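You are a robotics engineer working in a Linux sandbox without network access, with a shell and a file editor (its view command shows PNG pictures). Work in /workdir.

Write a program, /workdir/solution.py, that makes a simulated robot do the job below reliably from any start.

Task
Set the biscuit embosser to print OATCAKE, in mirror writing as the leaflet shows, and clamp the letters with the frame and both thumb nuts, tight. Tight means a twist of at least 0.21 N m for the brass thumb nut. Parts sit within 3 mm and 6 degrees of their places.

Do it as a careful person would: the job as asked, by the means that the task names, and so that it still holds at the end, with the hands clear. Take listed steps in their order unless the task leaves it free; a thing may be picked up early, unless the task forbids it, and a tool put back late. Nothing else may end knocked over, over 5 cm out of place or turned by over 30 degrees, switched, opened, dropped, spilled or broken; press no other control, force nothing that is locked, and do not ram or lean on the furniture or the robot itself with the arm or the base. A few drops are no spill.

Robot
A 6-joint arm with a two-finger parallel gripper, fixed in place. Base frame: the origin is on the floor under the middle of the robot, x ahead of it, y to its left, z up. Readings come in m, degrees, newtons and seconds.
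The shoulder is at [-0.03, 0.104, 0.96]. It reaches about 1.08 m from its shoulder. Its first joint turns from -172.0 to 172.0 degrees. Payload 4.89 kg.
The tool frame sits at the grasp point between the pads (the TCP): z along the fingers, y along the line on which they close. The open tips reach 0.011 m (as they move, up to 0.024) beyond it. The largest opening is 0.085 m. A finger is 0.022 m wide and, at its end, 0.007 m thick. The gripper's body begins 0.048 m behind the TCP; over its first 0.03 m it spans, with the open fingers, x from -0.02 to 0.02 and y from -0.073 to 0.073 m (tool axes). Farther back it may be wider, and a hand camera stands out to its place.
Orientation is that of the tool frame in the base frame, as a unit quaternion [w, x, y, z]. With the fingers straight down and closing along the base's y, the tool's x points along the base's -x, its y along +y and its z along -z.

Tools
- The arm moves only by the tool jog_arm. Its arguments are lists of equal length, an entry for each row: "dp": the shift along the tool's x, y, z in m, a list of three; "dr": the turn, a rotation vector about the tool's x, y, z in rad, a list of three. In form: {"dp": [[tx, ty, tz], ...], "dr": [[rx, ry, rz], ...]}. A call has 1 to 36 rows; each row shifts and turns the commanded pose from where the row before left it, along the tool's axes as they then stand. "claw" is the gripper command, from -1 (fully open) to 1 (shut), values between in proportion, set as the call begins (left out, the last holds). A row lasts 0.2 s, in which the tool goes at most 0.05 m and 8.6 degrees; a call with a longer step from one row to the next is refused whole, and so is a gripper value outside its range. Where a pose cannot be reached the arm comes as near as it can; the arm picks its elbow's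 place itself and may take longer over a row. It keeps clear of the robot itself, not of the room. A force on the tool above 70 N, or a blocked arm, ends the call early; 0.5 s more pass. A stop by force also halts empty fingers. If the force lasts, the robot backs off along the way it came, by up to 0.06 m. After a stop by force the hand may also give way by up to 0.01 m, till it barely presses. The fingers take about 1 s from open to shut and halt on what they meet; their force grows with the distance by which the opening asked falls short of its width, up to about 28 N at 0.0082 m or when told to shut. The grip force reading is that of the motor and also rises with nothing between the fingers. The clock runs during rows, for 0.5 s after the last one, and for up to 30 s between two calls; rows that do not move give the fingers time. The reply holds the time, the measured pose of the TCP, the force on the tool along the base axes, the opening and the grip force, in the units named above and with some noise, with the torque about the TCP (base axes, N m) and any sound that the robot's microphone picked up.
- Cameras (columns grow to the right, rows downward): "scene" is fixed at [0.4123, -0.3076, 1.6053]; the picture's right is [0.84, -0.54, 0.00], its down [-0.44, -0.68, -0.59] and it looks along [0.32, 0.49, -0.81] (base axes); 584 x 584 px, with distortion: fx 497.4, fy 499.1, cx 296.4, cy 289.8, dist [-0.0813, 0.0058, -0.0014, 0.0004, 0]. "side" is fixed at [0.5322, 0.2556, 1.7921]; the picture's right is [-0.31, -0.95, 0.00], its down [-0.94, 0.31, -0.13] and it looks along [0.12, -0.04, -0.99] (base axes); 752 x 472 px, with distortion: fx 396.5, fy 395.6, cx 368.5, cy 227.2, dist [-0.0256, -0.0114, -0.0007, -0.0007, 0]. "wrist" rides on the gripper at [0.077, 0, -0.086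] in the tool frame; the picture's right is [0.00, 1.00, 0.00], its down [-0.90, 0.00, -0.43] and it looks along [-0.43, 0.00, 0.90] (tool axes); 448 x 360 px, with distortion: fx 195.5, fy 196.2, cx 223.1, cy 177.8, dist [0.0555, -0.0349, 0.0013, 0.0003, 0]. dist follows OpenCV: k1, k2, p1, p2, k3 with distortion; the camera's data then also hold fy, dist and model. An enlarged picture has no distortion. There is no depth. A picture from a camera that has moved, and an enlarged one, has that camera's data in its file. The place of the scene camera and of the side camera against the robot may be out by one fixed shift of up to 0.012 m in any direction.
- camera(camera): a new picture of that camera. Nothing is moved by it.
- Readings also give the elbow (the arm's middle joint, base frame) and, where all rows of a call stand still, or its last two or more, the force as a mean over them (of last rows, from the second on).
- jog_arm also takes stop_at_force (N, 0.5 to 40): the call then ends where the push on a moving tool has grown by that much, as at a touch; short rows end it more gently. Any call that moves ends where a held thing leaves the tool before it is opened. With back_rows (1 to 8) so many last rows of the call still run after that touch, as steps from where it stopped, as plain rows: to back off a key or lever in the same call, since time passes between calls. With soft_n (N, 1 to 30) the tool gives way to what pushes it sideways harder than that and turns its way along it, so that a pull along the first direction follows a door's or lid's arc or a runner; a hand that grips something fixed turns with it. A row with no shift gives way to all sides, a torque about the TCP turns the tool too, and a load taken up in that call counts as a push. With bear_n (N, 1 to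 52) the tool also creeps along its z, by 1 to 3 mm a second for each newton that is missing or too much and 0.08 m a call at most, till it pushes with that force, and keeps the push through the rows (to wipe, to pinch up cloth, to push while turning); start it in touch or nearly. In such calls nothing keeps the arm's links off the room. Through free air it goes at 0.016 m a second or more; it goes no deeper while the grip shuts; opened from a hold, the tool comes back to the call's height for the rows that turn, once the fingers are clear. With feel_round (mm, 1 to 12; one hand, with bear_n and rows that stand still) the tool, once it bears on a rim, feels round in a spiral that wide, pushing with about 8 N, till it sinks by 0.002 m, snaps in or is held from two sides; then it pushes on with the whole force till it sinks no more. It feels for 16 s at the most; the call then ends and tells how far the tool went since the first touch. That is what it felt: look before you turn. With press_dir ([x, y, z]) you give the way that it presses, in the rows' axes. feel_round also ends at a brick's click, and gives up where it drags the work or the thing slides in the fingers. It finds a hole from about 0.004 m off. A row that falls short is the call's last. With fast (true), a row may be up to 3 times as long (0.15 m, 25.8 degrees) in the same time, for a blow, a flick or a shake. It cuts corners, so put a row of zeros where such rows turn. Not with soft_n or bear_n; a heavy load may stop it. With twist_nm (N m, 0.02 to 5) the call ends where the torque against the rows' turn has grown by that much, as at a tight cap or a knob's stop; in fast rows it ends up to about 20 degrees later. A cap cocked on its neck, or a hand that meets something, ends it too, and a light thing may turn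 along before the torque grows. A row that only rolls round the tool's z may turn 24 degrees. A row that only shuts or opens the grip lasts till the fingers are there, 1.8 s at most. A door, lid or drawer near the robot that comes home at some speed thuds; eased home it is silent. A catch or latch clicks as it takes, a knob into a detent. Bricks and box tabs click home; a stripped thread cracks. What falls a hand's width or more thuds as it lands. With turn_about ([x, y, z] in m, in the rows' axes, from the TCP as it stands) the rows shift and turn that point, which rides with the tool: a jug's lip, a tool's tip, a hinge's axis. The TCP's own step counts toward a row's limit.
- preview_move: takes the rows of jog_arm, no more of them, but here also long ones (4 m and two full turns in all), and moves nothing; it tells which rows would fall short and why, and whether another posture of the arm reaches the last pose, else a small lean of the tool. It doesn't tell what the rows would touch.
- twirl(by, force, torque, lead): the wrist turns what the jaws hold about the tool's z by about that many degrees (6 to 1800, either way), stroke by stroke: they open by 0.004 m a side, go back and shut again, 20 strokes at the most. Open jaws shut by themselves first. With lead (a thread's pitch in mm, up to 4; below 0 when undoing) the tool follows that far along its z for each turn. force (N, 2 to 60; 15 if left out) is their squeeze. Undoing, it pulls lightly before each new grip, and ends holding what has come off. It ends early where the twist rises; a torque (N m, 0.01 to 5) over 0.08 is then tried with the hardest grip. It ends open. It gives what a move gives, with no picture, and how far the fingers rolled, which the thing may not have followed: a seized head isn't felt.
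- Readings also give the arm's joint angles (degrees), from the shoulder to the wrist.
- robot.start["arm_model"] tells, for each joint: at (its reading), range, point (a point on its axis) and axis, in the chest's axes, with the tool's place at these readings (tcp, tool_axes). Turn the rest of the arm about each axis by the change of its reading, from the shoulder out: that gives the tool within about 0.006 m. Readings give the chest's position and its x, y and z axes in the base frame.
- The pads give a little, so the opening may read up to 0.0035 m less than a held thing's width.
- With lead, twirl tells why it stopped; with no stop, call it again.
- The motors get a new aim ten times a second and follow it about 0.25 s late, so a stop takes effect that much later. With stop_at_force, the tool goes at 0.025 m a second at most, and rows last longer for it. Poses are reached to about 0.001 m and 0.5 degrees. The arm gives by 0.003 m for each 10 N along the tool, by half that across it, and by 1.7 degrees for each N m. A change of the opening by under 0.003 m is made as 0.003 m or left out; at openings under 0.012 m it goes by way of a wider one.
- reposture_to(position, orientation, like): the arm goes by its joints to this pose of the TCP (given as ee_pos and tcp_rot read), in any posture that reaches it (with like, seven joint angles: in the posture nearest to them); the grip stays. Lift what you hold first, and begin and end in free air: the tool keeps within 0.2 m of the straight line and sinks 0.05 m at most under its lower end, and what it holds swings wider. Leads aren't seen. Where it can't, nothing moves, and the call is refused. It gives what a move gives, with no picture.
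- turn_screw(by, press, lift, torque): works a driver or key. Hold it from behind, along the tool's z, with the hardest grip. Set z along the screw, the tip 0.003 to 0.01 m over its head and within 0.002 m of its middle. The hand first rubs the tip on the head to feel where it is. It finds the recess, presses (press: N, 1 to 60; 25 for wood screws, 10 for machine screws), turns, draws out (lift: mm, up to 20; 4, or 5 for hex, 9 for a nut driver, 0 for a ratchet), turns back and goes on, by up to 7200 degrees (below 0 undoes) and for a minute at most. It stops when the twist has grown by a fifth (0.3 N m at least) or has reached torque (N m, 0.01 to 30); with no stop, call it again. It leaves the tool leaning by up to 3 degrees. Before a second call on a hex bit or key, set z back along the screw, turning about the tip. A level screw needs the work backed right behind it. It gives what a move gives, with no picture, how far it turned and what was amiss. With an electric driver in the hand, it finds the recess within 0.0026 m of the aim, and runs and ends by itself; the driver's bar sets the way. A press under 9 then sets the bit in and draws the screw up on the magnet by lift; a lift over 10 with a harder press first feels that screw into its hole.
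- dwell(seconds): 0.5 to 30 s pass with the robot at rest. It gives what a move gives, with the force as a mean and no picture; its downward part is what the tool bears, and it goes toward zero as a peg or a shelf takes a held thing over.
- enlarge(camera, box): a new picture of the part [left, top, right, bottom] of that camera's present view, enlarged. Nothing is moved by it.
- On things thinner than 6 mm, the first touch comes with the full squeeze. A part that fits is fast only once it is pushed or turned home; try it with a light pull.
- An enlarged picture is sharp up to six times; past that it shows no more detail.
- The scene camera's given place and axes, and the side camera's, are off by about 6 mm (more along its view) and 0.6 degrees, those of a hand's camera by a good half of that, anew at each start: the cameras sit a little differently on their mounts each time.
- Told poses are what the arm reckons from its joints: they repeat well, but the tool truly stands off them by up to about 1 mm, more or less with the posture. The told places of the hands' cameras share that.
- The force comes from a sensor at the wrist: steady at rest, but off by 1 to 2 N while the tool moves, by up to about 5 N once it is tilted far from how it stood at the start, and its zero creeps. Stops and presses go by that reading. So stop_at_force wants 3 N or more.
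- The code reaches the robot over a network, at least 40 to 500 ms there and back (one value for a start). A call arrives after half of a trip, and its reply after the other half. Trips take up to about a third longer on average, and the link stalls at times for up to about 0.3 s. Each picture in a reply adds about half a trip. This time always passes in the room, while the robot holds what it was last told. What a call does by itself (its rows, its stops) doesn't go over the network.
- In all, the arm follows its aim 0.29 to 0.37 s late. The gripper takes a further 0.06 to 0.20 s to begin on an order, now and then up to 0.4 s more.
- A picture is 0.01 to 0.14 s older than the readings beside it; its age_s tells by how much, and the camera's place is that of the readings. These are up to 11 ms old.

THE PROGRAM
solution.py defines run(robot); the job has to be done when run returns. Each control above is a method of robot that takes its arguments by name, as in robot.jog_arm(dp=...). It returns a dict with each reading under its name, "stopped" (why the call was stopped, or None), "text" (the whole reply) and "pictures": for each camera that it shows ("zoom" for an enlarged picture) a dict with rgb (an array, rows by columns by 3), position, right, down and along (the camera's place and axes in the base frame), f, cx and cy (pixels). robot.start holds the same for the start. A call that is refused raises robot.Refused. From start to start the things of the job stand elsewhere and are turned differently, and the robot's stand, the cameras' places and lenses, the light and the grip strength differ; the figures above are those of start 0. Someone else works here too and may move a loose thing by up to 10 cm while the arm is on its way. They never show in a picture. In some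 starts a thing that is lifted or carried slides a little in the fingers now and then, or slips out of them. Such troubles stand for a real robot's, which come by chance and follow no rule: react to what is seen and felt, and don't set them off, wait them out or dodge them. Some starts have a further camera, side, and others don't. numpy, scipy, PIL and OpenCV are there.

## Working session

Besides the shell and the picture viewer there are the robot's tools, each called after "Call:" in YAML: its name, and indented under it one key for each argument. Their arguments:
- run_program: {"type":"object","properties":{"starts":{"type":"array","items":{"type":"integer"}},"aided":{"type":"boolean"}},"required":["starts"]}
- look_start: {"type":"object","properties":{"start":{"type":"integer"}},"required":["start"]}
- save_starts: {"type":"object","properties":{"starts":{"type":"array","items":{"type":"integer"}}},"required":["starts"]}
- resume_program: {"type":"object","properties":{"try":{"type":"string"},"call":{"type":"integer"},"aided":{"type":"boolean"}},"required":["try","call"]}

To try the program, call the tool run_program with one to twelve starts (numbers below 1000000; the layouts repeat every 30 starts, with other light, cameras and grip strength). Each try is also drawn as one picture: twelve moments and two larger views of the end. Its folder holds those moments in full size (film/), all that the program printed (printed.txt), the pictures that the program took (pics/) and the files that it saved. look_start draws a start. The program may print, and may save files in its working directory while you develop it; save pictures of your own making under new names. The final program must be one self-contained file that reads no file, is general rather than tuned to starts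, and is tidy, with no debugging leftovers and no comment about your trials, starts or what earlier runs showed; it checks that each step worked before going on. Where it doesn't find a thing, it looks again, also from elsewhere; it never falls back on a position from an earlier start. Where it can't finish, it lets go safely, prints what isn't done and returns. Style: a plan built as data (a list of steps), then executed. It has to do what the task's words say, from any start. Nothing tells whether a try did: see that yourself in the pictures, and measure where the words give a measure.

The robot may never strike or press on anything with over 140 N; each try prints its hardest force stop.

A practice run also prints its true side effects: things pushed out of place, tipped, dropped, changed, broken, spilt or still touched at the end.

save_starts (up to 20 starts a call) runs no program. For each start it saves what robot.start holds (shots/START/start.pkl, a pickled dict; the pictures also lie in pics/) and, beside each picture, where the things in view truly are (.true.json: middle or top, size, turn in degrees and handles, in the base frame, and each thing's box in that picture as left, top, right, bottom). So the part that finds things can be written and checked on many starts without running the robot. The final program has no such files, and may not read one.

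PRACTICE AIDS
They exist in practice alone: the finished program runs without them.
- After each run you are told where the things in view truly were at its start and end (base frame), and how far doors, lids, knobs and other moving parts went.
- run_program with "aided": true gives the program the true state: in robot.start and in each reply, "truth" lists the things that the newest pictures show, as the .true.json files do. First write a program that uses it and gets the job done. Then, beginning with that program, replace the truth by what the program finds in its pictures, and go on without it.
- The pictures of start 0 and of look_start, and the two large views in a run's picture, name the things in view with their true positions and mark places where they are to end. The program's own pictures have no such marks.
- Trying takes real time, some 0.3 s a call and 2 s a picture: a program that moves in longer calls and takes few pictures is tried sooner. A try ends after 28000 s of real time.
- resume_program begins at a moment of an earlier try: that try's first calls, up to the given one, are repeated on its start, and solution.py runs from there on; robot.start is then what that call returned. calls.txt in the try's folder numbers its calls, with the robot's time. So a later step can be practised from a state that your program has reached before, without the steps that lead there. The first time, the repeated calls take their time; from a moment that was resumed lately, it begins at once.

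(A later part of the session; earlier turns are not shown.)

Call:
run_program:
  starts: [35,60,61,62,68,73,75,76,80,81,85,88]

```text
start 35: the program ran to its end; ended at 1611 s after 863 calls; force stops 0; side effects: none; picture: runs/022_start35/film.png
truly, at the start (base frame, m): embosser bed middle [0.865, 0.15, 0.774], turned -90.0 degrees; letter o block middle [0.925, 0.268, 0.766], turned 3.0 degrees; letter a block middle [0.848, -0.176, 0.766], turned -59.0 degrees; letter t block middle [0.807, 0.319, 0.765], turned -58.0 degrees; letter c block middle [0.95, 0.063, 0.766], turned -147.0 degrees; letter a block middle [0.784, -0.165, 0.766], turned -122.0 degrees; letter k block middle [0.64, 0.259, 0.755], turned 1.0 degrees; letter e block middle [0.911, -0.209, 0.766], turned 131.0 degrees; clamp frame middle [0.725, 0.15, 0.767], turned -90.0 degrees; brass thumb nut middle [0.722, 0.501, 0.758], turned -61.0 degrees; brass thumb nut middle [0.696, -0.093, 0.758], turned -114.0 degrees; letter l block middle [0.815, -0.05, 0.766], turned -81.0 degrees
truly, at the end (base frame, m): embosser bed middle [0.864, 0.15, 0.774], turned -91.0 degrees; letter o block middle [0.863, 0.071, 0.777], turned 89.0 degrees; letter a block middle [0.863, 0.098, 0.777], turned -91.0 degrees; letter t block middle [0.864, 0.124, 0.777], turned -91.0 degrees; letter c block middle [0.864, 0.149, 0.777], turned -91.0 degrees; letter a block middle [0.865, 0.176, 0.777], turned -91.0 degrees; letter k block middle [0.865, 0.202, 0.777], turned -91.0 degrees; letter e block middle [0.865, 0.227, 0.777], turned -91.0 degrees; clamp frame middle [0.864, 0.15, 0.775], turned -91.0 degrees; brass thumb nut middle [0.865, 0.262, 0.786], turned -50.0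 degrees; brass thumb nut middle [0.862, 0.038, 0.786], turned 103.0 degrees; letter l block middle [0.815, -0.05, 0.766], turned -81.0 degrees; blue prep board middle [0.835, 0.15, 0.752], turned -90.0 degrees; embosser leaflet middle [1.108, 0.15, 0.873], turned -90.0 degrees
truly, parts that move: ticket lever turns from 0 (shut) to 55 (open) degrees: -0 at the start, -0 to -0 on the way, -0 at the end; counter bell button slides from 0 (shut) to 4 (open) mm: -0 at the start, -0 to -0 on the way, -0 at the end; next customer button slides from 0 (shut) to 4 (open) mm: -0 at the start, -0 to -0 on the way, -0 at the end

start 60: the program ran to its end; ended at 735 s after 412 calls; force stops 0; side effects: none; picture: runs/022_start60/film.png
truly, at the start (base frame, m): embosser bed middle [0.865, 0.2, 0.774], turned -90.0 degrees; letter o block middle [0.934, 0.275, 0.766], turned -87.0 degrees; letter a block middle [0.908, -0.115, 0.766], turned -168.0 degrees; letter t block middle [0.97, 0.429, 0.765], turned 74.0 degrees; letter c block middle [0.955, 0.107, 0.766], turned 10.0 degrees; letter a block middle [0.694, -0.051, 0.766], turned 43.0 degrees; letter k block middle [0.674, 0.41, 0.765], turned -98.0 degrees; letter e block middle [0.798, 0.117, 0.766], turned -86.0 degrees; clamp frame middle [0.725, 0.2, 0.767], turned -90.0 degrees; brass thumb nut middle [0.656, 0.493, 0.75], turned 156.0 degrees; brass thumb nut middle [0.655, -0.115, 0.75], turned 18.0 degrees; letter l block middle [0.815, 0.0, 0.766], turned -81.0 degrees; blue prep board middle [0.835, 0.2, 0.752], turned -90.0 degrees
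truly, at the end (base frame, m): embosser bed middle [0.865, 0.2, 0.774], turned -90.0 degrees; letter o block middle [0.865, 0.122, 0.778], turned -90.0 degrees; letter a block middle [0.865, 0.226, 0.777], turned -90.0 degrees; letter t block middle [0.865, 0.174, 0.777], turned -90.0 degrees; letter c block middle [0.865, 0.2, 0.778], turned -90.0 degrees; letter a block middle [0.865, 0.148, 0.777], turned -90.0 degrees; letter k block middle [0.865, 0.252, 0.777], turned -89.0 degrees; letter e block middle [0.865, 0.278, 0.778], turned -90.0 degrees; clamp frame middle [0.807, 0.19, 0.753], turned -90.0 degrees; brass thumb nut middle [0.656, 0.493, 0.75], turned 156.0 degrees; brass thumb nut middle [0.655, -0.115, 0.75], turned 18.0 degrees; letter l block middle [0.815, 0.0, 0.766], turned -81.0 degrees; blue prep board middle [0.835, 0.2, 0.752], turned -90.0 degrees; embosser leaflet middle [1.108, 0.2, 0.873], turned -90.0 degrees
truly, parts that move: counter bell button slides from 0 (shut) to 4 (open) mm: -0 at the start, -0 to -0 on the way, -0 at the end; next customer button slides from 0 (shut) to 4 (open) mm: -0 at the start, -0 to -0 on the way, -0 at the end
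Trouble at 'lay the frame over the letters': the arm was stopped on its way (stopped in row 5: the held thing left the tool; the commanded pose is now the measu
Trouble at 'lay the frame over the letters': the frame could not be taken
Trouble at 'lay the frame over the letters': the frame could not be taken
Trouble at 'lay the frame over the letters': the frame could not be taken
Trouble at 'lay the frame over the letters': the frame could not be taken
Not done: lay the frame over the letters
Not done: put the right nut on its stud
Not done: run the right nut down
Not done: put the left nut on its stud
Not done: run the left nut down
Not done: bring the left nut onto the frame
Not done: turn the right nut to 0.15 N m
Not done: turn the left nut to 0.15 N m
Not done: turn the right nut to 0.36 N m
Not done: turn the left nut to 0.36 N m
Not done: check the result

start 61: the program ran to its end; ended at 1322 s after 739 calls; force stops 0; side effects: none; picture: runs/022_start61/film.png
truly, at the start (base frame, m): embosser bed middle [0.784, 0.178, 0.774], turned 104.0 degrees; letter o block middle [0.886, 0.407, 0.766], turned 151.0 degrees; letter a block middle [0.912, -0.075, 0.766], turned -88.0 degrees; letter t block middle [0.792, 0.429, 0.765], turned -17.0 degrees; letter c block middle [0.892, 0.107, 0.766], turned 5.0 degrees; letter a block middle [0.639, -0.085, 0.766], turned 3.0 degrees; letter k block middle [0.594, 0.295, 0.755], turned -133.0 degrees; letter e block middle [0.774, -0.16, 0.766], turned -56.0 degrees; clamp frame middle [0.675, 0.2, 0.767], turned -90.0 degrees; brass thumb nut middle [0.723, 0.427, 0.758], turned 10.0 degrees; brass thumb nut middle [0.605, 0.212, 0.75], turned 78.0 degrees
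truly, at the end (base frame, m): embosser bed middle [0.783, 0.177, 0.774], turned 104.0 degrees; letter o block middle [0.802, 0.102, 0.777], turned 104.0 degrees; letter a block middle [0.796, 0.127, 0.777], turned -76.0 degrees; letter t block middle [0.79, 0.153, 0.777], turned -76.0 degrees; letter c block middle [0.784, 0.177, 0.777], turned -76.0 degrees; letter a block middle [0.778, 0.203, 0.777], turned -76.0 degrees; letter k block middle [0.771, 0.228, 0.777], turned -77.0 degrees; letter e block middle [0.765, 0.253, 0.777], turned -76.0 degrees; clamp frame middle [0.784, 0.178, 0.775], turned -77.0 degrees; brass thumb nut middle [0.81, 0.069, 0.786], turned 13.0 degrees; brass thumb nut middle [0.757, 0.286, 0.786], turned -61.0 degrees; letter l block middle [0.765, 0.0, 0.766], turned -81.0 degrees; blue prep board middle [0.785, 0.2, 0.752], turned -90.0 degrees; embosser leaflet middle [1.058, 0.2, 0.873], turned -90.0 degrees
truly, parts that move: ticket lever turns from 0 (shut) to 55 (open) degrees: -0 at the start, -0 to -0 on the way, -0 at the end; next customer button slides from 0 (shut) to 4 (open) mm: -0 at the start, -0 to -0 on the way, -0 at the end
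Trouble at 'set letter 3, T': the T is not where it was

start 62: the program ran to its end; ended at 1135 s after 695 calls; force stops 0; side effects: none; picture: runs/022_start62/film.png
truly, at the start (base frame, m): embosser bed middle [0.816, 0.116, 0.774], turned -105.0 degrees; letter o block middle [0.76, 0.341, 0.766], turned 11.0 degrees; letter a block middle [0.792, -0.153, 0.766], turned 32.0 degrees; letter t block middle [0.929, 0.412, 0.765], turned -87.0 degrees; letter c block middle [0.931, 0.236, 0.766], turned 162.0 degrees; letter a block middle [0.603, 0.091, 0.756], turned 0.0 degrees; letter k block middle [0.635, 0.41, 0.765], turned -18.0 degrees; letter e block middle [0.899, -0.078, 0.766], turned -11.0 degrees; clamp frame middle [0.675, 0.15, 0.767], turned -90.0 degrees; brass thumb nut middle [0.585, 0.154, 0.748], turned 130.0 degrees; brass thumb nut middle [0.605, -0.161, 0.75], turned 26.0 degrees
truly, at the end (base frame, m): embosser bed middle [0.816, 0.116, 0.774], turned -105.0 degrees; letter o block middle [0.796, 0.04, 0.777], turned 75.0 degrees; letter a block middle [0.823, 0.141, 0.777], turned -105.0 degrees; letter t block middle [0.809, 0.091, 0.777], turned -105.0 degrees; letter c block middle [0.816, 0.116, 0.777], turned -105.0 degrees; letter a block middle [0.803, 0.065, 0.777], turned -105.0 degrees; letter k block middle [0.829, 0.166, 0.777], turned -105.0 degrees; letter e block middle [0.836, 0.191, 0.777], turned -105.0 degrees; clamp frame middle [0.815, 0.115, 0.775], turned -105.0 degrees; brass thumb nut middle [0.787, 0.007, 0.786], turned 128.0 degrees; brass thumb nut middle [0.844, 0.224, 0.786], turned -96.0 degrees; letter l block middle [0.765, -0.05, 0.766], turned -81.0 degrees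; blue prep board middle [0.785, 0.15, 0.752], turned -90.0 degrees; embosser leaflet middle [1.058, 0.15, 0.873], turned -90.0 degrees
truly, parts that move: next customer button slides from 0 (shut) to 4 (open) mm: -0 at the start, -0 to -0 on the way, -0 at the end

start 68: the program ran to its end; ended at 1528 s after 825 calls; force stops 0; side effects: none; picture: runs/022_start68/film.png
truly, at the start (base frame, m): embosser bed middle [0.865, 0.15, 0.774], turned -90.0 degrees; letter o block middle [0.939, 0.36, 0.766], turned 123.0 degrees; letter a block middle [0.989, -0.133, 0.766], turned 23.0 degrees; letter t block middle [0.797, 0.376, 0.765], turned 101.0 degrees; letter c block middle [0.952, 0.037, 0.766], turned -115.0 degrees; letter a block middle [0.639, 0.138, 0.751], turned -22.0 degrees; letter k block middle [0.67, 0.334, 0.765], turned -138.0 degrees; letter e block middle [0.858, -0.18, 0.766], turned -12.0 degrees; clamp frame middle [0.725, 0.15, 0.767], turned -90.0 degrees; brass thumb nut middle [0.654, 0.247, 0.75], turned 96.0 degrees; brass thumb nut middle [0.685, -0.165, 0.758], turned -132.0 degrees; letter l block middle [0.815, -0.05, 0.766], turned -81.0 degrees
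truly, at the end (base frame, m): embosser bed middle [0.864, 0.15, 0.774], turned -91.0 degrees; letter o block middle [0.863, 0.072, 0.777], turned 89.0 degrees; letter a block middle [0.864, 0.098, 0.777], turned -91.0 degrees; letter t block middle [0.864, 0.124, 0.777], turned -91.0 degrees; letter c block middle [0.864, 0.15, 0.777], turned -90.0 degrees; letter a block middle [0.864, 0.176, 0.777], turned -91.0 degrees; letter k block middle [0.865, 0.202, 0.777], turned -91.0 degrees; letter e block middle [0.865, 0.228, 0.777], turned -91.0 degrees; clamp frame middle [0.864, 0.151, 0.775], turned -91.0 degrees; brass thumb nut middle [0.865, 0.262, 0.786], turned 124.0 degrees; brass thumb nut middle [0.863, 0.038, 0.786], turned 83.0 degrees; letter l block middle [0.815, -0.05, 0.766], turned -81.0 degrees; blue prep board middle [0.835, 0.15, 0.752], turned -90.0 degrees; embosser leaflet middle [1.108, 0.15, 0.873], turned -90.0 degrees
truly, parts that move: ticket lever turns from 0 (shut) to 55 (open) degrees: -0 at the start, -0 to -0 on the way, -0 at the end; counter bell button slides from 0 (shut) to 4 (open) mm: -0 at the start, -0 to -0 on the way, -0 at the end; next customer button slides from 0 (shut) to 4 (open) mm: -0 at the start, -0 to -0 on the way, -0 at the end

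start 73: the program ran to its end; ended at 1201 s after 710 calls; force stops 0; side effects: none; picture: runs/022_start73/film.png
truly, at the start (base frame, m): embosser bed middle [0.893, 0.062, 0.774], turned -125.0 degrees; letter o block middle [0.833, 0.275, 0.766], turned -146.0 degrees; letter a block middle [0.794, -0.178, 0.766], turned 25.0 degrees; letter t block middle [0.831, 0.325, 0.765], turned -68.0 degrees; letter c block middle [0.905, -0.1, 0.766], turned -86.0 degrees; letter a block middle [0.637, -0.026, 0.756], turned 89.0 degrees; letter k block middle [0.653, 0.123, 0.762], turned -114.0 degrees; letter e block middle [0.872, -0.229, 0.766], turned 39.0 degrees; clamp frame middle [0.725, 0.1, 0.767], turned -90.0 degrees; brass thumb nut middle [0.648, 0.398, 0.748], turned -58.0 degrees; brass thumb nut middle [0.735, -0.229, 0.758], turned 170.0 degrees
truly, at the end (base frame, m): embosser bed middle [0.889, 0.062, 0.774], turned -118.0 degrees; letter o block middle [0.852, -0.007, 0.777], turned -118.0 degrees; letter a block middle [0.865, 0.017, 0.777], turned -118.0 degrees; letter t block middle [0.877, 0.04, 0.777], turned -118.0 degrees; letter c block middle [0.89, 0.062, 0.777], turned -118.0 degrees; letter a block middle [0.902, 0.085, 0.777], turned -118.0 degrees; letter k block middle [0.914, 0.108, 0.777], turned -118.0 degrees; letter e block middle [0.927, 0.131, 0.777], turned -119.0 degrees; clamp frame middle [0.889, 0.062, 0.775], turned -119.0 degrees; brass thumb nut middle [0.943, 0.161, 0.786], turned -49.0 degrees; brass thumb nut middle [0.836, -0.036, 0.786], turned 14.0 degrees; letter l block middle [0.815, -0.1, 0.766], turned -81.0 degrees; blue prep board middle [0.835, 0.1, 0.752], turned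 -90.0 degrees; embosser leaflet middle [1.108, 0.1, 0.873], turned -90.0 degrees
truly, parts that move: ticket lever turns from 0 (shut) to 55 (open) degrees: -0 at the start, -0 to -0 on the way, -0 at the end
Trouble at 'set letter 4, C': the C is not where it was

start 75: the program ran to its end; ended at 2046 s after 1137 calls; force stops 0; side effects: none; picture: runs/022_start75/film.png
truly, at the start (base frame, m): embosser bed middle [0.839, 0.134, 0.774], turned 87.0 degrees; letter o block middle [0.758, 0.175, 0.766], turned -177.0 degrees; letter a block middle [0.82, -0.248, 0.766], turned -64.0 degrees; letter t block middle [0.787, 0.349, 0.765], turned 4.0 degrees; letter c block middle [0.763, 0.106, 0.766], turned 108.0 degrees; letter a block middle [0.603, 0.14, 0.762], turned -96.0 degrees; letter k block middle [0.592, 0.191, 0.755], turned 87.0 degrees; letter e block middle [0.893, -0.244, 0.766], turned 23.0 degrees; clamp frame middle [0.675, 0.1, 0.767], turned -90.0 degrees; brass thumb nut middle [0.632, 0.31, 0.758], turned -165.0 degrees; brass thumb nut middle [0.642, -0.078, 0.758], turned -128.0 degrees; lemon curd pot middle [0.425, -0.577, 0.763], turned -90.0 degrees; gooseberry pot middle [0.5, -0.577, 0.763], turned -90.0 degrees; raspberry pot middle [0.575, -0.577, 0.763], turned -90.0 degrees; plum pot middle [0.65, -0.577, 0.763], turned -90.0 degrees; jam holder middle [0.565, -0.667, 0.75], turned 0.0 degrees
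truly, at the end (base frame, m): embosser bed middle [0.839, 0.134, 0.774], turned 87.0 degrees; letter o block middle [0.835, 0.056, 0.777], turned -93.0 degrees; letter a block middle [0.841, 0.16, 0.777], turned -93.0 degrees; letter t block middle [0.838, 0.108, 0.777], turned -93.0 degrees; letter c block middle [0.839, 0.134, 0.777], turned -93.0 degrees; letter a block middle [0.836, 0.082, 0.777], turned -93.0 degrees; letter k block middle [0.842, 0.185, 0.777], turned -93.0 degrees; letter e block middle [0.844, 0.212, 0.777], turned -94.0 degrees; clamp frame middle [0.839, 0.134, 0.775], turned -94.0 degrees; brass thumb nut middle [0.845, 0.246, 0.786], turned -141.0 degrees; brass thumb nut middle [0.832, 0.022, 0.786], turned 77.0 degrees; blue prep board middle [0.785, 0.1, 0.752], turned -90.0 degrees; letter l block middle [0.765, -0.1, 0.766], turned -81.0 degrees; embosser leaflet middle [1.058, 0.1, 0.873], turned -90.0 degrees; letter r block middle [0.855, 0.37, 0.766], turned -94.0 degrees
truly, parts that move: counter bell button slides from 0 (shut) to 4 (open) mm: -0 at the start, -0 to -0 on the way, -0 at the end
Trouble at 'bring the bed within reach': not found: nut, O
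Trouble at 'bring the bed within reach': not found: O
Trouble at 'bring the bed within reach': not found: nut
Trouble at 'bring the bed within reach': not found: nut

start 76: the program ran to its end; ended at 1432 s after 785 calls; force stops 0; side effects: none; picture: runs/022_start76/film.png
truly, at the start (base frame, m): embosser bed middle [0.903, 0.198, 0.774], turned 96.0 degrees; letter o block middle [0.828, 0.412, 0.766], turned 58.0 degrees; letter a block middle [0.913, -0.111, 0.766], turned -80.0 degrees; letter t block middle [0.906, 0.51, 0.765], turned 79.0 degrees; letter c block middle [0.958, -0.016, 0.766], turned -133.0 degrees; letter a block middle [0.647, 0.078, 0.756], turned 176.0 degrees; letter k block middle [0.634, 0.516, 0.751], turned 148.0 degrees; letter e block middle [0.941, -0.066, 0.766], turned 96.0 degrees; clamp frame middle [0.725, 0.2, 0.767], turned -90.0 degrees; brass thumb nut middle [0.76, 0.531, 0.758], turned -76.0 degrees; brass thumb nut middle [0.654, 0.228, 0.75], turned -90.0 degrees; letter l block middle [0.815, 0.0, 0.766], turned -81.0 degrees
truly, at the end (base frame, m): embosser bed middle [0.903, 0.198, 0.774], turned 96.0 degrees; letter o block middle [0.912, 0.12, 0.777], turned 97.0 degrees; letter a block middle [0.909, 0.147, 0.777], turned -84.0 degrees; letter t block middle [0.906, 0.173, 0.777], turned -84.0 degrees; letter c block middle [0.903, 0.198, 0.777], turned -84.0 degrees; letter a block middle [0.9, 0.224, 0.777], turned -84.0 degrees; letter k block middle [0.897, 0.249, 0.777], turned -84.0 degrees; letter e block middle [0.894, 0.275, 0.777], turned -84.0 degrees; clamp frame middle [0.903, 0.199, 0.775], turned -84.0 degrees; brass thumb nut middle [0.89, 0.309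, 0.786], turned -57.0 degrees; brass thumb nut middle [0.915, 0.087, 0.786], turned 108.0 degrees; letter l block middle [0.815, 0.0, 0.766], turned -81.0 degrees; blue prep board middle [0.835, 0.2, 0.752], turned -90.0 degrees; embosser leaflet middle [1.108, 0.2, 0.873], turned -90.0 degrees; letter r block middle [0.905, 0.47, 0.766], turned -94.0 degrees
truly, parts that move: ticket lever turns from 0 (shut) to 55 (open) degrees: -0 at the start, -0 to -0 on the way, -0 at the end; next customer button slides from 0 (shut) to 4 (open) mm: -0 at the start, -0 to -0 on the way, -0 at the end
Trouble at 'set letter 1, O': the O does not sit in its pocket
Trouble at 'set letter 6, K': the arm was stopped on its way (stopped in row 7: the held thing left the tool; the commanded pose is now the measured one)

start 80: the program ran to its end; ended at 2173 s after 1167 calls; force stops 0; side effects: none; picture: runs/022_start80/film.png
truly, at the start (base frame, m): embosser bed middle [0.865, 0.15, 0.774], turned -90.0 degrees; letter o block middle [0.972, 0.149, 0.766], turned -53.0 degrees; letter a block middle [0.992, -0.108, 0.766], turned -39.0 degrees; letter t block middle [0.853, 0.475, 0.765], turned 8.0 degrees; letter c block middle [0.935, -0.064, 0.766], turned 15.0 degrees; letter a block middle [0.701, -0.066, 0.766], turned -98.0 degrees; letter k block middle [0.653, 0.167, 0.762], turned -107.0 degrees; letter e block middle [0.915, -0.203, 0.766], turned 92.0 degrees; clamp frame middle [0.725, 0.15, 0.767], turned -90.0 degrees; brass thumb nut middle [0.786, 0.278, 0.758], turned -41.0 degrees; brass thumb nut middle [0.712, -0.212, 0.758], turned -49.0 degrees; lemon curd pot middle [0.475, -0.527, 0.763], turned -90.0 degrees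; gooseberry pot middle [0.55, -0.527, 0.763], turned -90.0 degrees; raspberry pot middle [0.625, -0.527, 0.763], turned -90.0 degrees
truly, at the end (base frame, m): embosser bed middle [0.862, 0.151, 0.774], turned -94.0 degrees; letter o block middle [0.857, 0.074, 0.777], turned -93.0 degrees; letter a block middle [0.864, 0.177, 0.777], turned -93.0 degrees; letter t block middle [0.86, 0.125, 0.777], turned -93.0 degrees; letter c block middle [0.862, 0.151, 0.777], turned -94.0 degrees; letter a block middle [0.859, 0.1, 0.777], turned -94.0 degrees; letter k block middle [0.865, 0.203, 0.777], turned -93.0 degrees; letter e block middle [0.867, 0.229, 0.777], turned -94.0 degrees; clamp frame middle [0.862, 0.152, 0.775], turned -94.0 degrees; brass thumb nut middle [0.855, 0.039, 0.786], turned -42.0 degrees; brass thumb nut middle [0.869, 0.263, 0.786], turned -168.0 degrees; letter l block middle [0.815, -0.05, 0.766], turned -81.0 degrees; blue prep board middle [0.835, 0.15, 0.752], turned -90.0 degrees; embosser leaflet middle [1.108, 0.15, 0.873], turned -90.0 degrees
truly, parts that move: ticket lever turns from 0 (shut) to 55 (open) degrees: -0 at the start, -0 to -0 on the way, -0 at the end; counter bell button slides from 0 (shut) to 4 (open) mm: -0 at the start, -0 to -0 on the way, -0 at the end
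Trouble at 'set letter 7, E': the E has slipped from the fingers
Trouble at 'lay the frame over the letters': the frame does not lie on the blocks' feet

start 81: the program ran to its end; ended at 1814 s after 1000 calls; force stops 0; side effects: none; picture: runs/022_start81/film.png
truly, at the start (base frame, m): embosser bed middle [0.874, 0.173, 0.774], turned 87.0 degrees; letter o block middle [0.915, 0.363, 0.766], turned -60.0 degrees; letter a block middle [0.911, -0.028, 0.766], turned 154.0 degrees; letter t block middle [0.925, 0.455, 0.765], turned -94.0 degrees; letter c block middle [0.783, 0.076, 0.766], turned 9.0 degrees; letter a block middle [0.653, -0.138, 0.766], turned 19.0 degrees; letter k block middle [0.588, 0.433, 0.751], turned -32.0 degrees; letter e block middle [0.847, -0.111, 0.766], turned 141.0 degrees; clamp frame middle [0.675, 0.2, 0.767], turned -90.0 degrees; brass thumb nut middle [0.717, 0.482, 0.758], turned 85.0 degrees; brass thumb nut middle [0.588, -0.032, 0.748], turned -12.0 degrees; letter l block middle [0.765, 0.0, 0.766], turned -81.0 degrees
truly, at the end (base frame, m): embosser bed middle [0.825, 0.158, 0.774], turned 108.0 degrees; letter o block middle [0.85, 0.084, 0.777], turned -72.0 degrees; letter a block middle [0.842, 0.109, 0.777], turned -72.0 degrees; letter t block middle [0.834, 0.134, 0.777], turned -72.0 degrees; letter c block middle [0.826, 0.158, 0.777], turned -72.0 degrees; letter a block middle [0.818, 0.183, 0.777], turned -72.0 degrees; letter k block middle [0.81, 0.208, 0.777], turned -72.0 degrees; letter e block middle [0.802, 0.232, 0.777], turned -72.0 degrees; clamp frame middle [0.826, 0.158, 0.775], turned -72.0 degrees; brass thumb nut middle [0.791, 0.265, 0.786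], turned 125.0 degrees; brass thumb nut middle [0.86, 0.052, 0.786], turned -133.0 degrees; letter l block middle [0.765, 0.0, 0.766], turned -81.0 degrees; blue prep board middle [0.785, 0.2, 0.752], turned -90.0 degrees; embosser leaflet middle [1.058, 0.2, 0.873], turned -90.0 degrees
truly, parts that move: counter bell button slides from 0 (shut) to 4 (open) mm: -0 at the start, -0 to -0 on the way, -0 at the end; next customer button slides from 0 (shut) to 4 (open) mm: -0 at the start, -0 to -0 on the way, -0 at the end
Trouble at 'set letter 2, A': the A is not where it was
Trouble at 'set letter 2, A': the arm was stopped on its way (stopped in row 5: the held thing left the tool; the commanded pose is now the measured one)
Trouble at 'lay the frame over the letters': the bed is not where it was
Trouble at 'lay the frame over the letters': the bed is not where it was
Trouble at 'put the left nut on its stud': the arm was stopped on its way (stopped in row 4: the held thing left the tool; the commanded pose is now the measure

start 85: the program ran to its end; ended at 1279 s after 645 calls; force stops 0; side effects: none; picture: runs/022_start85/film.png
truly, at the start (base frame, m): embosser bed middle [0.958, 0.139, 0.774], turned 107.0 degrees; letter o block middle [0.865, 0.215, 0.766], turned -174.0 degrees; letter a block middle [0.93, -0.239, 0.766], turned 69.0 degrees; letter t block middle [0.842, 0.13, 0.765], turned -132.0 degrees; letter c block middle [0.947, -0.053, 0.766], turned -154.0 degrees; letter a block middle [0.684, -0.179, 0.751], turned -171.0 degrees; letter k block middle [0.69, 0.38, 0.755], turned 75.0 degrees; letter e block middle [0.924, -0.138, 0.766], turned 108.0 degrees; clamp frame middle [0.775, 0.1, 0.767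], turned -90.0 degrees; brass thumb nut middle [0.761, 0.381, 0.758], turned 141.0 degrees; brass thumb nut middle [0.834, -0.251, 0.758], turned 86.0 degrees
truly, at the end (base frame, m): embosser bed middle [0.936, 0.135, 0.774], turned 100.0 degrees; letter o block middle [0.95, 0.059, 0.777], turned 100.0 degrees; letter a block middle [0.945, 0.084, 0.777], turned -80.0 degrees; letter t block middle [0.941, 0.109, 0.777], turned -80.0 degrees; letter c block middle [0.936, 0.135, 0.777], turned -80.0 degrees; letter a block middle [0.932, 0.161, 0.777], turned -80.0 degrees; letter k block middle [0.927, 0.187, 0.777], turned -80.0 degrees; letter e block middle [0.923, 0.212, 0.777], turned -80.0 degrees; clamp frame middle [0.936, 0.135, 0.775], turned -80.0 degrees; brass thumb nut middle [0.917, 0.245, 0.786], turned 158.0 degrees; brass thumb nut middle [0.955, 0.025, 0.786], turned -38.0 degrees; blue prep board middle [0.885, 0.1, 0.752], turned -90.0 degrees; letter l block middle [0.865, -0.1, 0.766], turned -81.0 degrees; embosser leaflet middle [1.158, 0.1, 0.873], turned -90.0 degrees; letter r block middle [0.955, 0.37, 0.766], turned -94.0 degrees
truly, parts that move: ticket lever turns from 0 (shut) to 55 (open) degrees: -0 at the start, -0 to -0 on the way, -0 at the end

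start 88: the program ran to its end; ended at 1184 s after 695 calls; force stops 0; side effects: none; picture: runs/022_start88/film.png
truly, at the start (base frame, m): embosser bed middle [0.865, 0.2, 0.774], turned -90.0 degrees; letter o block middle [0.929, 0.209, 0.766], turned 72.0 degrees; letter a block middle [0.814, -0.163, 0.766], turned 86.0 degrees; letter t block middle [0.8, 0.244, 0.765], turned 167.0 degrees; letter c block middle [0.93, 0.015, 0.766], turned -158.0 degrees; letter a block middle [0.639, 0.155, 0.751], turned -28.0 degrees; letter k block middle [0.782, 0.106, 0.765], turned 31.0 degrees; letter e block middle [0.873, -0.128, 0.766], turned 78.0 degrees; clamp frame middle [0.725, 0.2, 0.767], turned -90.0 degrees; brass thumb nut middle [0.737, 0.518, 0.758], turned -179.0 degrees; brass thumb nut middle [0.675, -0.005, 0.758], turned 149.0 degrees; lemon curd pot middle [0.475, -0.477, 0.763], turned -90.0 degrees; gooseberry pot middle [0.55, -0.477, 0.763], turned -90.0 degrees; raspberry pot middle [0.625, -0.477, 0.763], turned -90.0 degrees; plum pot middle [0.7, -0.477, 0.763], turned -90.0 degrees; jam holder middle [0.615, -0.567, 0.75], turned 0.0 degrees
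truly, at the end (base frame, m): embosser bed middle [0.865, 0.2, 0.774], turned -91.0 degrees; letter o block middle [0.864, 0.121, 0.777], turned 89.0 degrees; letter a block middle [0.865, 0.147, 0.777], turned -91.0 degrees; letter t block middle [0.865, 0.173, 0.777], turned -91.0 degrees; letter c block middle [0.866, 0.199, 0.777], turned -91.0 degrees; letter a block middle [0.866, 0.225, 0.777], turned -91.0 degrees; letter k block middle [0.866, 0.252, 0.777], turned -91.0 degrees; letter e block middle [0.866, 0.277, 0.777], turned -91.0 degrees; clamp frame middle [0.865, 0.2, 0.775], turned -91.0 degrees; brass thumb nut middle [0.867, 0.312, 0.786], turned -170.0 degrees; brass thumb nut middle [0.864, 0.088, 0.786], turned 6.0 degrees; letter l block middle [0.815, 0.0, 0.766], turned -81.0 degrees; blue prep board middle [0.835, 0.2, 0.752], turned -90.0 degrees; embosser leaflet middle [1.108, 0.2, 0.873], turned -90.0 degrees
truly, parts that move: ticket lever turns from 0 (shut) to 55 (open) degrees: -0 at the start, -0 to -0 on the way, -0 at the end; counter bell button slides from 0 (shut) to 4 (open) mm: -0 at the start, -0 to -0 on the way, -0 at the end
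```

```bash
cd /workdir; sed -n '/lay_frame/,$p' runs/022_start60/log.txt | cut -c1-260 | head -70; cat dev/run.py
```

```text
#236 t386 v76 lay_frame
#236 t386 v76 pick frame grip(c0.0 w52) 0.068
       fit50 frame v [76, 77, 78] [-0.05 -0.37 -0.71 -0.    0.    0.07] 0.86
     #246 {'dp': 5} p [816.9 187.6 828.7] F [0.8, 0.4, -0.7] T [-0.06, 0.09, 0.0] w 0.0389 stopped in row 5: the held thing left the tool; the commanded pose is 
Trouble at 'lay the frame over the letters': the arm was stopped on its way (stopped in row 5: the held thing left the tool; the commanded pose is now the measured one)
#246 t402 v79 let_go
#247 t403 v79 survey
       fit51 board v [79, 80, 81] [ 0.08 -0.21  3.72  0.   -0.    0.08] 0.59
       fit52 frame v [79, 80, 81] [ 0.82  3.08 -9.25 -0.    0.    0.19] 0.89
       fit53 frame v [79, 80, 81] [  0.83   3.09 -21.25  -0.     0.     0.19] 0.89
       fit54 frame v [79, 80, 81] [ 0.83  3.06 -9.26 -0.34  0.08  0.2 ] 0.89
       fit55 frame v [79, 80, 81] [  0.83   3.06 -21.28  -0.34   0.09   0.2 ] 0.88
       fit56 assembly v [84, 85] [ 0.19  1.69  0.    0.   -0.   -0.04] 0.69
       fit57 assembly v [84, 85] [ 0.33  0.49  0.    0.   -0.   -0.13] 0.69
       fit58 assembly v [84, 85] [-2.24  3.19  0.    0.   -0.   -0.92] 0.17
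       fit59 assembly v [87, 88] [-0.52 -0.63  0.    0.    0.    0.1 ] 0.63
       fit60 E v [87, 88] [-0.31  0.29  0.   -0.   -0.    0.36] 0.83
       fit61 K v [87, 88] [-0.31  0.17 -0.   -0.   -0.    0.66] 0.77
       fit62 A v [87, 88] [-0.03  0.22 -0.   -0.    0.    0.99] 0.73
       fit63 A v [87, 88] [ 0.06 -0.21  0.   -0.   -0.   -0.48] 0.85
       fit64 C v [87, 88] [ 0.21  0.2  -0.   -0.    0.    0.5 ] 0.78
       fit65 T v [87, 88] [ 0.75  0.08 -0.   -0.   -0.    0.3 ] 0.73
       fit66 O v [87, 88] [-0.54 -0.55  0.    0.    0.   -0.58] 0.82
       identify R [905.9 470.1 748.9] yaw -92.9 tilt 0.0 0.81 v [83, 84]
       identify L [815.5  -1.  748.9] yaw -81.0 tilt 0.0 0.92 v [85]
       identify nut [654.4 492.6 738.9] yaw 16.1 tilt 0.0 0.58 v [81, 82]
#267 t436 v89 inspect 4
       identify nut [657.9 493.2 742.4] yaw 8.2 tilt 17.9 0.94 v [89, 90, 91, 92]
       identify nut [ 653.5 -115.1  738.9] yaw 18.2 tilt 0.0 0.92 v [79]
#275 t452 v93 inspect 4
       identify nut [ 657.6 -115.4  742.2] yaw 19.0 tilt 17.7 0.92 v [93, 94, 95, 96]
   level 748.9 [('bed', [865, 200, 773], 0), ('E', [865, 278, 776], 0), ('K', [865, 252, 776], 0), ('A', [865, 226, 776], 0), ('A', [865, 148, 776], 0), ('C', [865, 200, 776], 0), ('T', [865, 174, 776], 0), ('O', [865, 122, 776], 0), ('frame', [807, 190, 755],
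#283 t470 v97 ready_bed
#283 t470 v97 set_block 2
#283 t470 v97 set_block 1
#283 t470 v97 set_block 0
#283 t470 v97 set_block 6
#283 t470 v97 set_block 5
#283 t470 v97 set_block 4
#283 t470 v97 set_block 3
#283 t470 v97 check_letters
       fit67 assembly v [97, 98] [-0.11 -0.03  0.    0.    0.   -0.  ] 0.62
       fit68 E v [97, 98] [-0.16  0.51  0.   -0.   -0.    0.55] 0.84
       fit69 K v [97, 98] [-0.27  0.18 -0.   -0.   -0.    0.68] 0.75
       fit70 A v [97, 98] [ 0.01  0.2  -0.   -0.    0.    0.9 ] 0.74
       fit71 A v [97, 98] [ 0.   -0.37  0.   -0.   -0.   -0.46] 0.85
       fit72 C v [97, 98] [ 0.26  0.2  -0.   -0.    0.    0.42] 0.78
       fit73 T v [97, 98] [ 0.81  0.1  -0.   -0.   -0.    0.29] 0.70
       fit74 O v [97, 98] [-0.48 -0.34  0.    0.    0.   -0.67] 0.85
#287 t484 v99 lay_frame
Trouble at 'lay the frame over the letters': the frame could not be taken
#287 t484 v99 let_go
#288 t486 v99 survey
       fit75 board v [99, 100, 101] [ 0.05  0.24  3.09  0.   -0.   -0.12] 0.60
       fit76 frame v [99, 100, 101] [ 0.09  2.87 -9.06 -0.    0.    0.3 ] 0.91
       fit77 frame v [99, 100, 101] [  0.09   2.88 -21.07  -0.     0.     0.3 ] 0.91
       fit78 frame v [99, 100, 101] [ 0.05  2.86 -9.07 -0.1   0.1   0.31] 0.91
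       fit79 frame v [99, 100, 101] [  0.06   2.86 -21.07  -0.11   0.09   0.31] 0.91
       fit80 assembly v [104, 105] [-1.72  1.53  0.    0.   -0.    0.03] 0.70
       fit81 assembly v [104, 105] [ 0.83  0.74  0.    0.   -0.   -0.15] 0.70
       fit82 assembly v [104, 105] [ 0.08  4.07  0.    0.    0.   -0.48] 0.21
       fit83 assembly v [107, 108] [-0.54 -0.79  0.   -0.    0.    0.17] 0.66
       fit84 E v [107, 108] [-0.51  0.62  0.   -0.   -0.    0.48] 0.82
       fit85 K v [107, 108] [-0.27  0.22 -0.   -0.    0.    0.75] 0.79
       fit86 A v [107, 108] [-0.01  0.23 -0.   -0.    0.    0.84] 0.72
       fit87 A v [107, 108] [ 0.05 -0.47  0.   -0.   -0.   -0.31] 0.84
       fit88 C v [107, 108] [ 0.19  0.22 -0.   -0.    0.    0.55] 0.79
       fit89 T v [107, 108] [ 0.72 -0.   -0.   -0.   -0.    0.24] 0.77
       fit90 O v [107, 108] [-0.49 -0.28  0.    0.    0.   -0.54] 0.86
       identify R [905.7 469.9 748.9] yaw -93.1 tilt 0.0 0.84 v [103, 104]
import sys; sys.path.insert(0,'/workdir/dev')
from lib import *
class Run:
    def __init__(s,name):
        s.dir=glob.glob('/workdir/runs/'+name)[0]; s.D=pickle.load(open(s.dir+'/dev.pkl','rb')); s.lens=Lens(); s.lens.mount=s.D['mount']; s.lens.gains=s.D['gains']; s.fits=s.D['fits']
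    def view(s,i):
        d=dict(s.D['views'][i]); d['rgb']=cv2.imdecode(d['jpg'],1); return load_view(d,s.lens)
    def fit(s,n):
        f=s.fits[n]
        if f.get('prisms'): SHAPES['assembly']=Shape(f['prisms'],2.0,0.5)
        return f['kind'],f['guess'],f['pose'],[s.view(i) for i in f['views']],[(SHAPES[k],p) for k,p in f['others']]
    def pics(s,n,which='pose',pose=None,scale=2):
        k,g,p,V,O=s.fit(n); p=pose if pose is not None else p if which=='pose' else g
        return [draw_found(v,SHAPES[k],p,O,scale) for v in V]
def save(ims,cols=2,name='/workdir/dev/a.png'):
    h=max(i.shape[0] for i in ims); w=max(i.shape[1] for i in ims); rows=-(-len(ims)//cols)
    S=np.zeros((rows*h,cols*w,3),np.uint8)
    for n,i in enumerate(ims): S[n//cols*h:n//cols*h+i.shape[0],n%cols*w:n%cols*w+i.shape[1]]=i
    cv2.imwrite(name,S[...,::-1])
if __name__=='__main__':
    R=Run(sys.argv[1]); ims=[]
    for a in sys.argv[2:]:
        if a[0]=='v': ims.append(cv2.resize(np.uint8(R.view(int(a[1:])).rgb),None,fx=1.5,fy=1.5))
        elif a[0]=='g': ims+=R.pics(int(a[1:]),'guess',scale=1.5)
        else: ims+=R.pics(int(a),scale=1.5)
    save(ims,2 if len(ims)<5 else 3)
```

View /workdir/runs/022_start60/film.png

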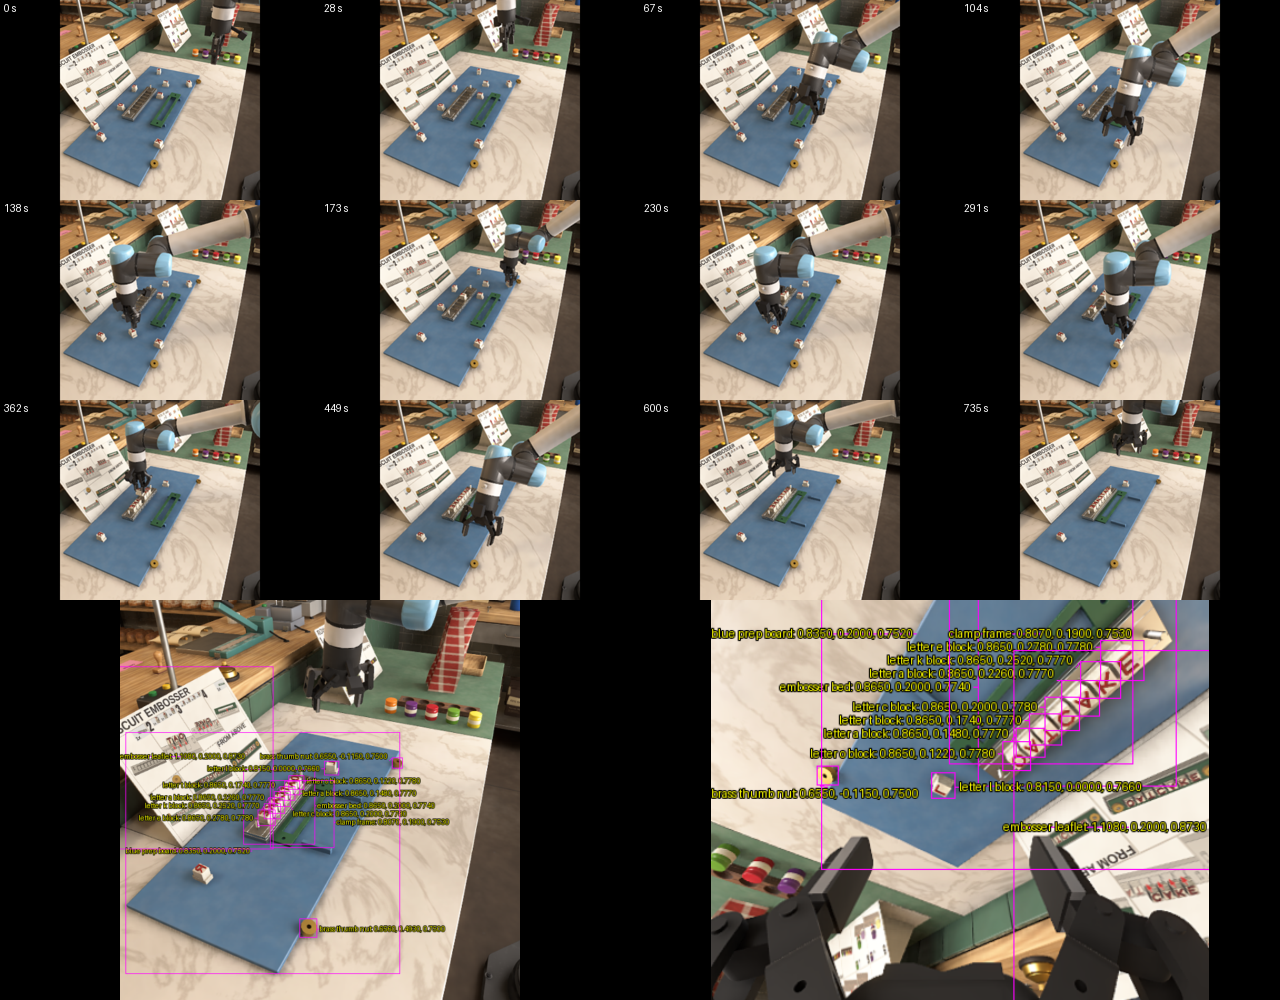

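```bash
cd /workdir; sed -n '/lay_frame/,/put_nut/p' runs/022_start80/log.txt | cut -c1-230 | grep -v "fit[0-9]* [A-Z] v\|set_block" | head -90
```

```text
#348 t680 v117 lay_frame
#348 t680 v117 pick frame grip(c0.0 w52) 0.068
       fit79 frame v [117, 118, 119] [-0.31  0.07 -0.06  0.    0.   -0.02] 0.90
#361 t700 v123   hold change [ 0.59 -0.04  0.01 -0.    0.01  0.06] total [ 0.97 -0.04 -0.37 -0.    0.01  0.06] v 120 [0.8]
       fit80 assembly v [123, 124, 125] [-0.01  0.45  0.    0.   -0.    0.11] 0.67
#364 t700 v126 lower 0.026 0.003 0
     #370 {'dp': 17, 'stop_at_force': 6} p [866.5 150.5 817.7] F [0.6, 0.2, 0.4] T [-0.04, 0.16, 0.0] w 0.0521 stopped in row 5: the force on the tool changed by as much as was aske
     #371 {'dp': 4, 'bear_n': 8} p [866.3 150.1 808.7] F [-1.5, 0.9, -0.5] T [-0.2, 0.19, -0.25] w 0.0521 None
#371 t715 v126   lowered False [  0.42  -0.16 -17.97  -0.24   0.23   0.19]
#376 t718 v129   hold change [ 0.09 -0.    0.01 -0.   -0.02 -0.06] total [ 1.06 -0.04 -0.36 -0.   -0.01  0.  ] v 126 [0.81]
       fit81 assembly v [129, 130, 131] [ 0.13  0.19  0.    0.   -0.   -0.1 ] 0.63
#379 t718 v132 lower 0.026 0.003 1
     #385 {'dp': 17, 'stop_at_force': 6} p [866.2 150.4 817.7] F [0.6, 0.1, 0.5] T [-0.05, 0.18, -0.02] w 0.0521 stopped in row 5: the force on the tool changed by as much as was aske
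     #386 {'dp': 4, 'bear_n': 8} p [866.1 150.4 810.6] F [1.6, 0.5, -0.9] T [-0.07, 0.25, -0.02] w 0.0521 None
     #387 {'dp': 4, 'bear_n': 5, 'feel_round': 4} p [862.4 151.6 790.5] F [0.0, -8.6, 4.8] T [-0.21, 0.28, 0.08] w 0.0521 None
#387 t752 v132   lowered True [-1.13  3.93  0.21 -0.    0.66  3.96]
       fit82 frame v [132, 133, 134] [-0.02 -2.7   4.04 -0.   -2.09 -2.  ] 0.29
Trouble at 'lay the frame over the letters': the frame does not lie on the blocks' feet
#392 t757 v135 let_go
#393 t759 v135 survey
       fit83 board v [135, 136, 137] [ 0.1  -0.33  2.57  0.   -0.    0.04] 0.68
       fit84 frame v [135, 136, 137] [ 0.87 -2.78 12.84  0.   -0.    0.68] 0.95
       fit85 frame v [135, 136, 137] [ 0.86 -2.78  0.84  0.   -0.    0.68] 0.95
       fit86 frame v [135, 136, 137] [ 0.82 -2.58 12.37  1.04 -0.48  0.57] 0.95
       fit87 frame v [135, 136, 137] [ 0.82 -2.58  0.37  1.03 -0.47  0.57] 0.95
       fit88 assembly v [140, 141] [-1.23 -2.49  0.    0.    0.    0.82] 0.23
       fit89 assembly v [140, 141] [-0.86 -4.41  0.    0.   -0.   -3.17] 0.71
       fit90 assembly v [140, 141] [ 0.63  0.76  0.    0.   -0.    0.4 ] 0.70
       fit91 assembly v [143, 144] [-0.61  0.01  0.    0.    0.   -0.07] 0.65
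       identify R [905.4 419.4 748.6] yaw -93.5 tilt 0.0 0.87 v [139, 140]
       identify L [814.5 -51.4 748.6] yaw -81.0 tilt 0.0 0.92 v [141]
       identify nut [786.1 277.2 748.6] yaw 19.1 tilt 0.0 0.88 v [137, 140]
       identify nut [ 712.2 -212.8  748.6] yaw 12.4 tilt 0.0 0.85 v [135]
   level 748.6 [('bed', [862, 151, 773], 0), ('A', [859, 99, 776], 0), ('T', [860, 125, 776], 0), ('O', [857, 73, 776], 0), ('E', [866, 229, 776], 0), ('C', [862, 151, 776], 0), ('K', [865, 203, 776], 0), ('A', [863, 177, 776], 0)
#413 t797 v145 ready_bed
#413 t797 v145 check_letters
#413 t797 v145 lay_frame
#413 t797 v145 put_nut 1
```

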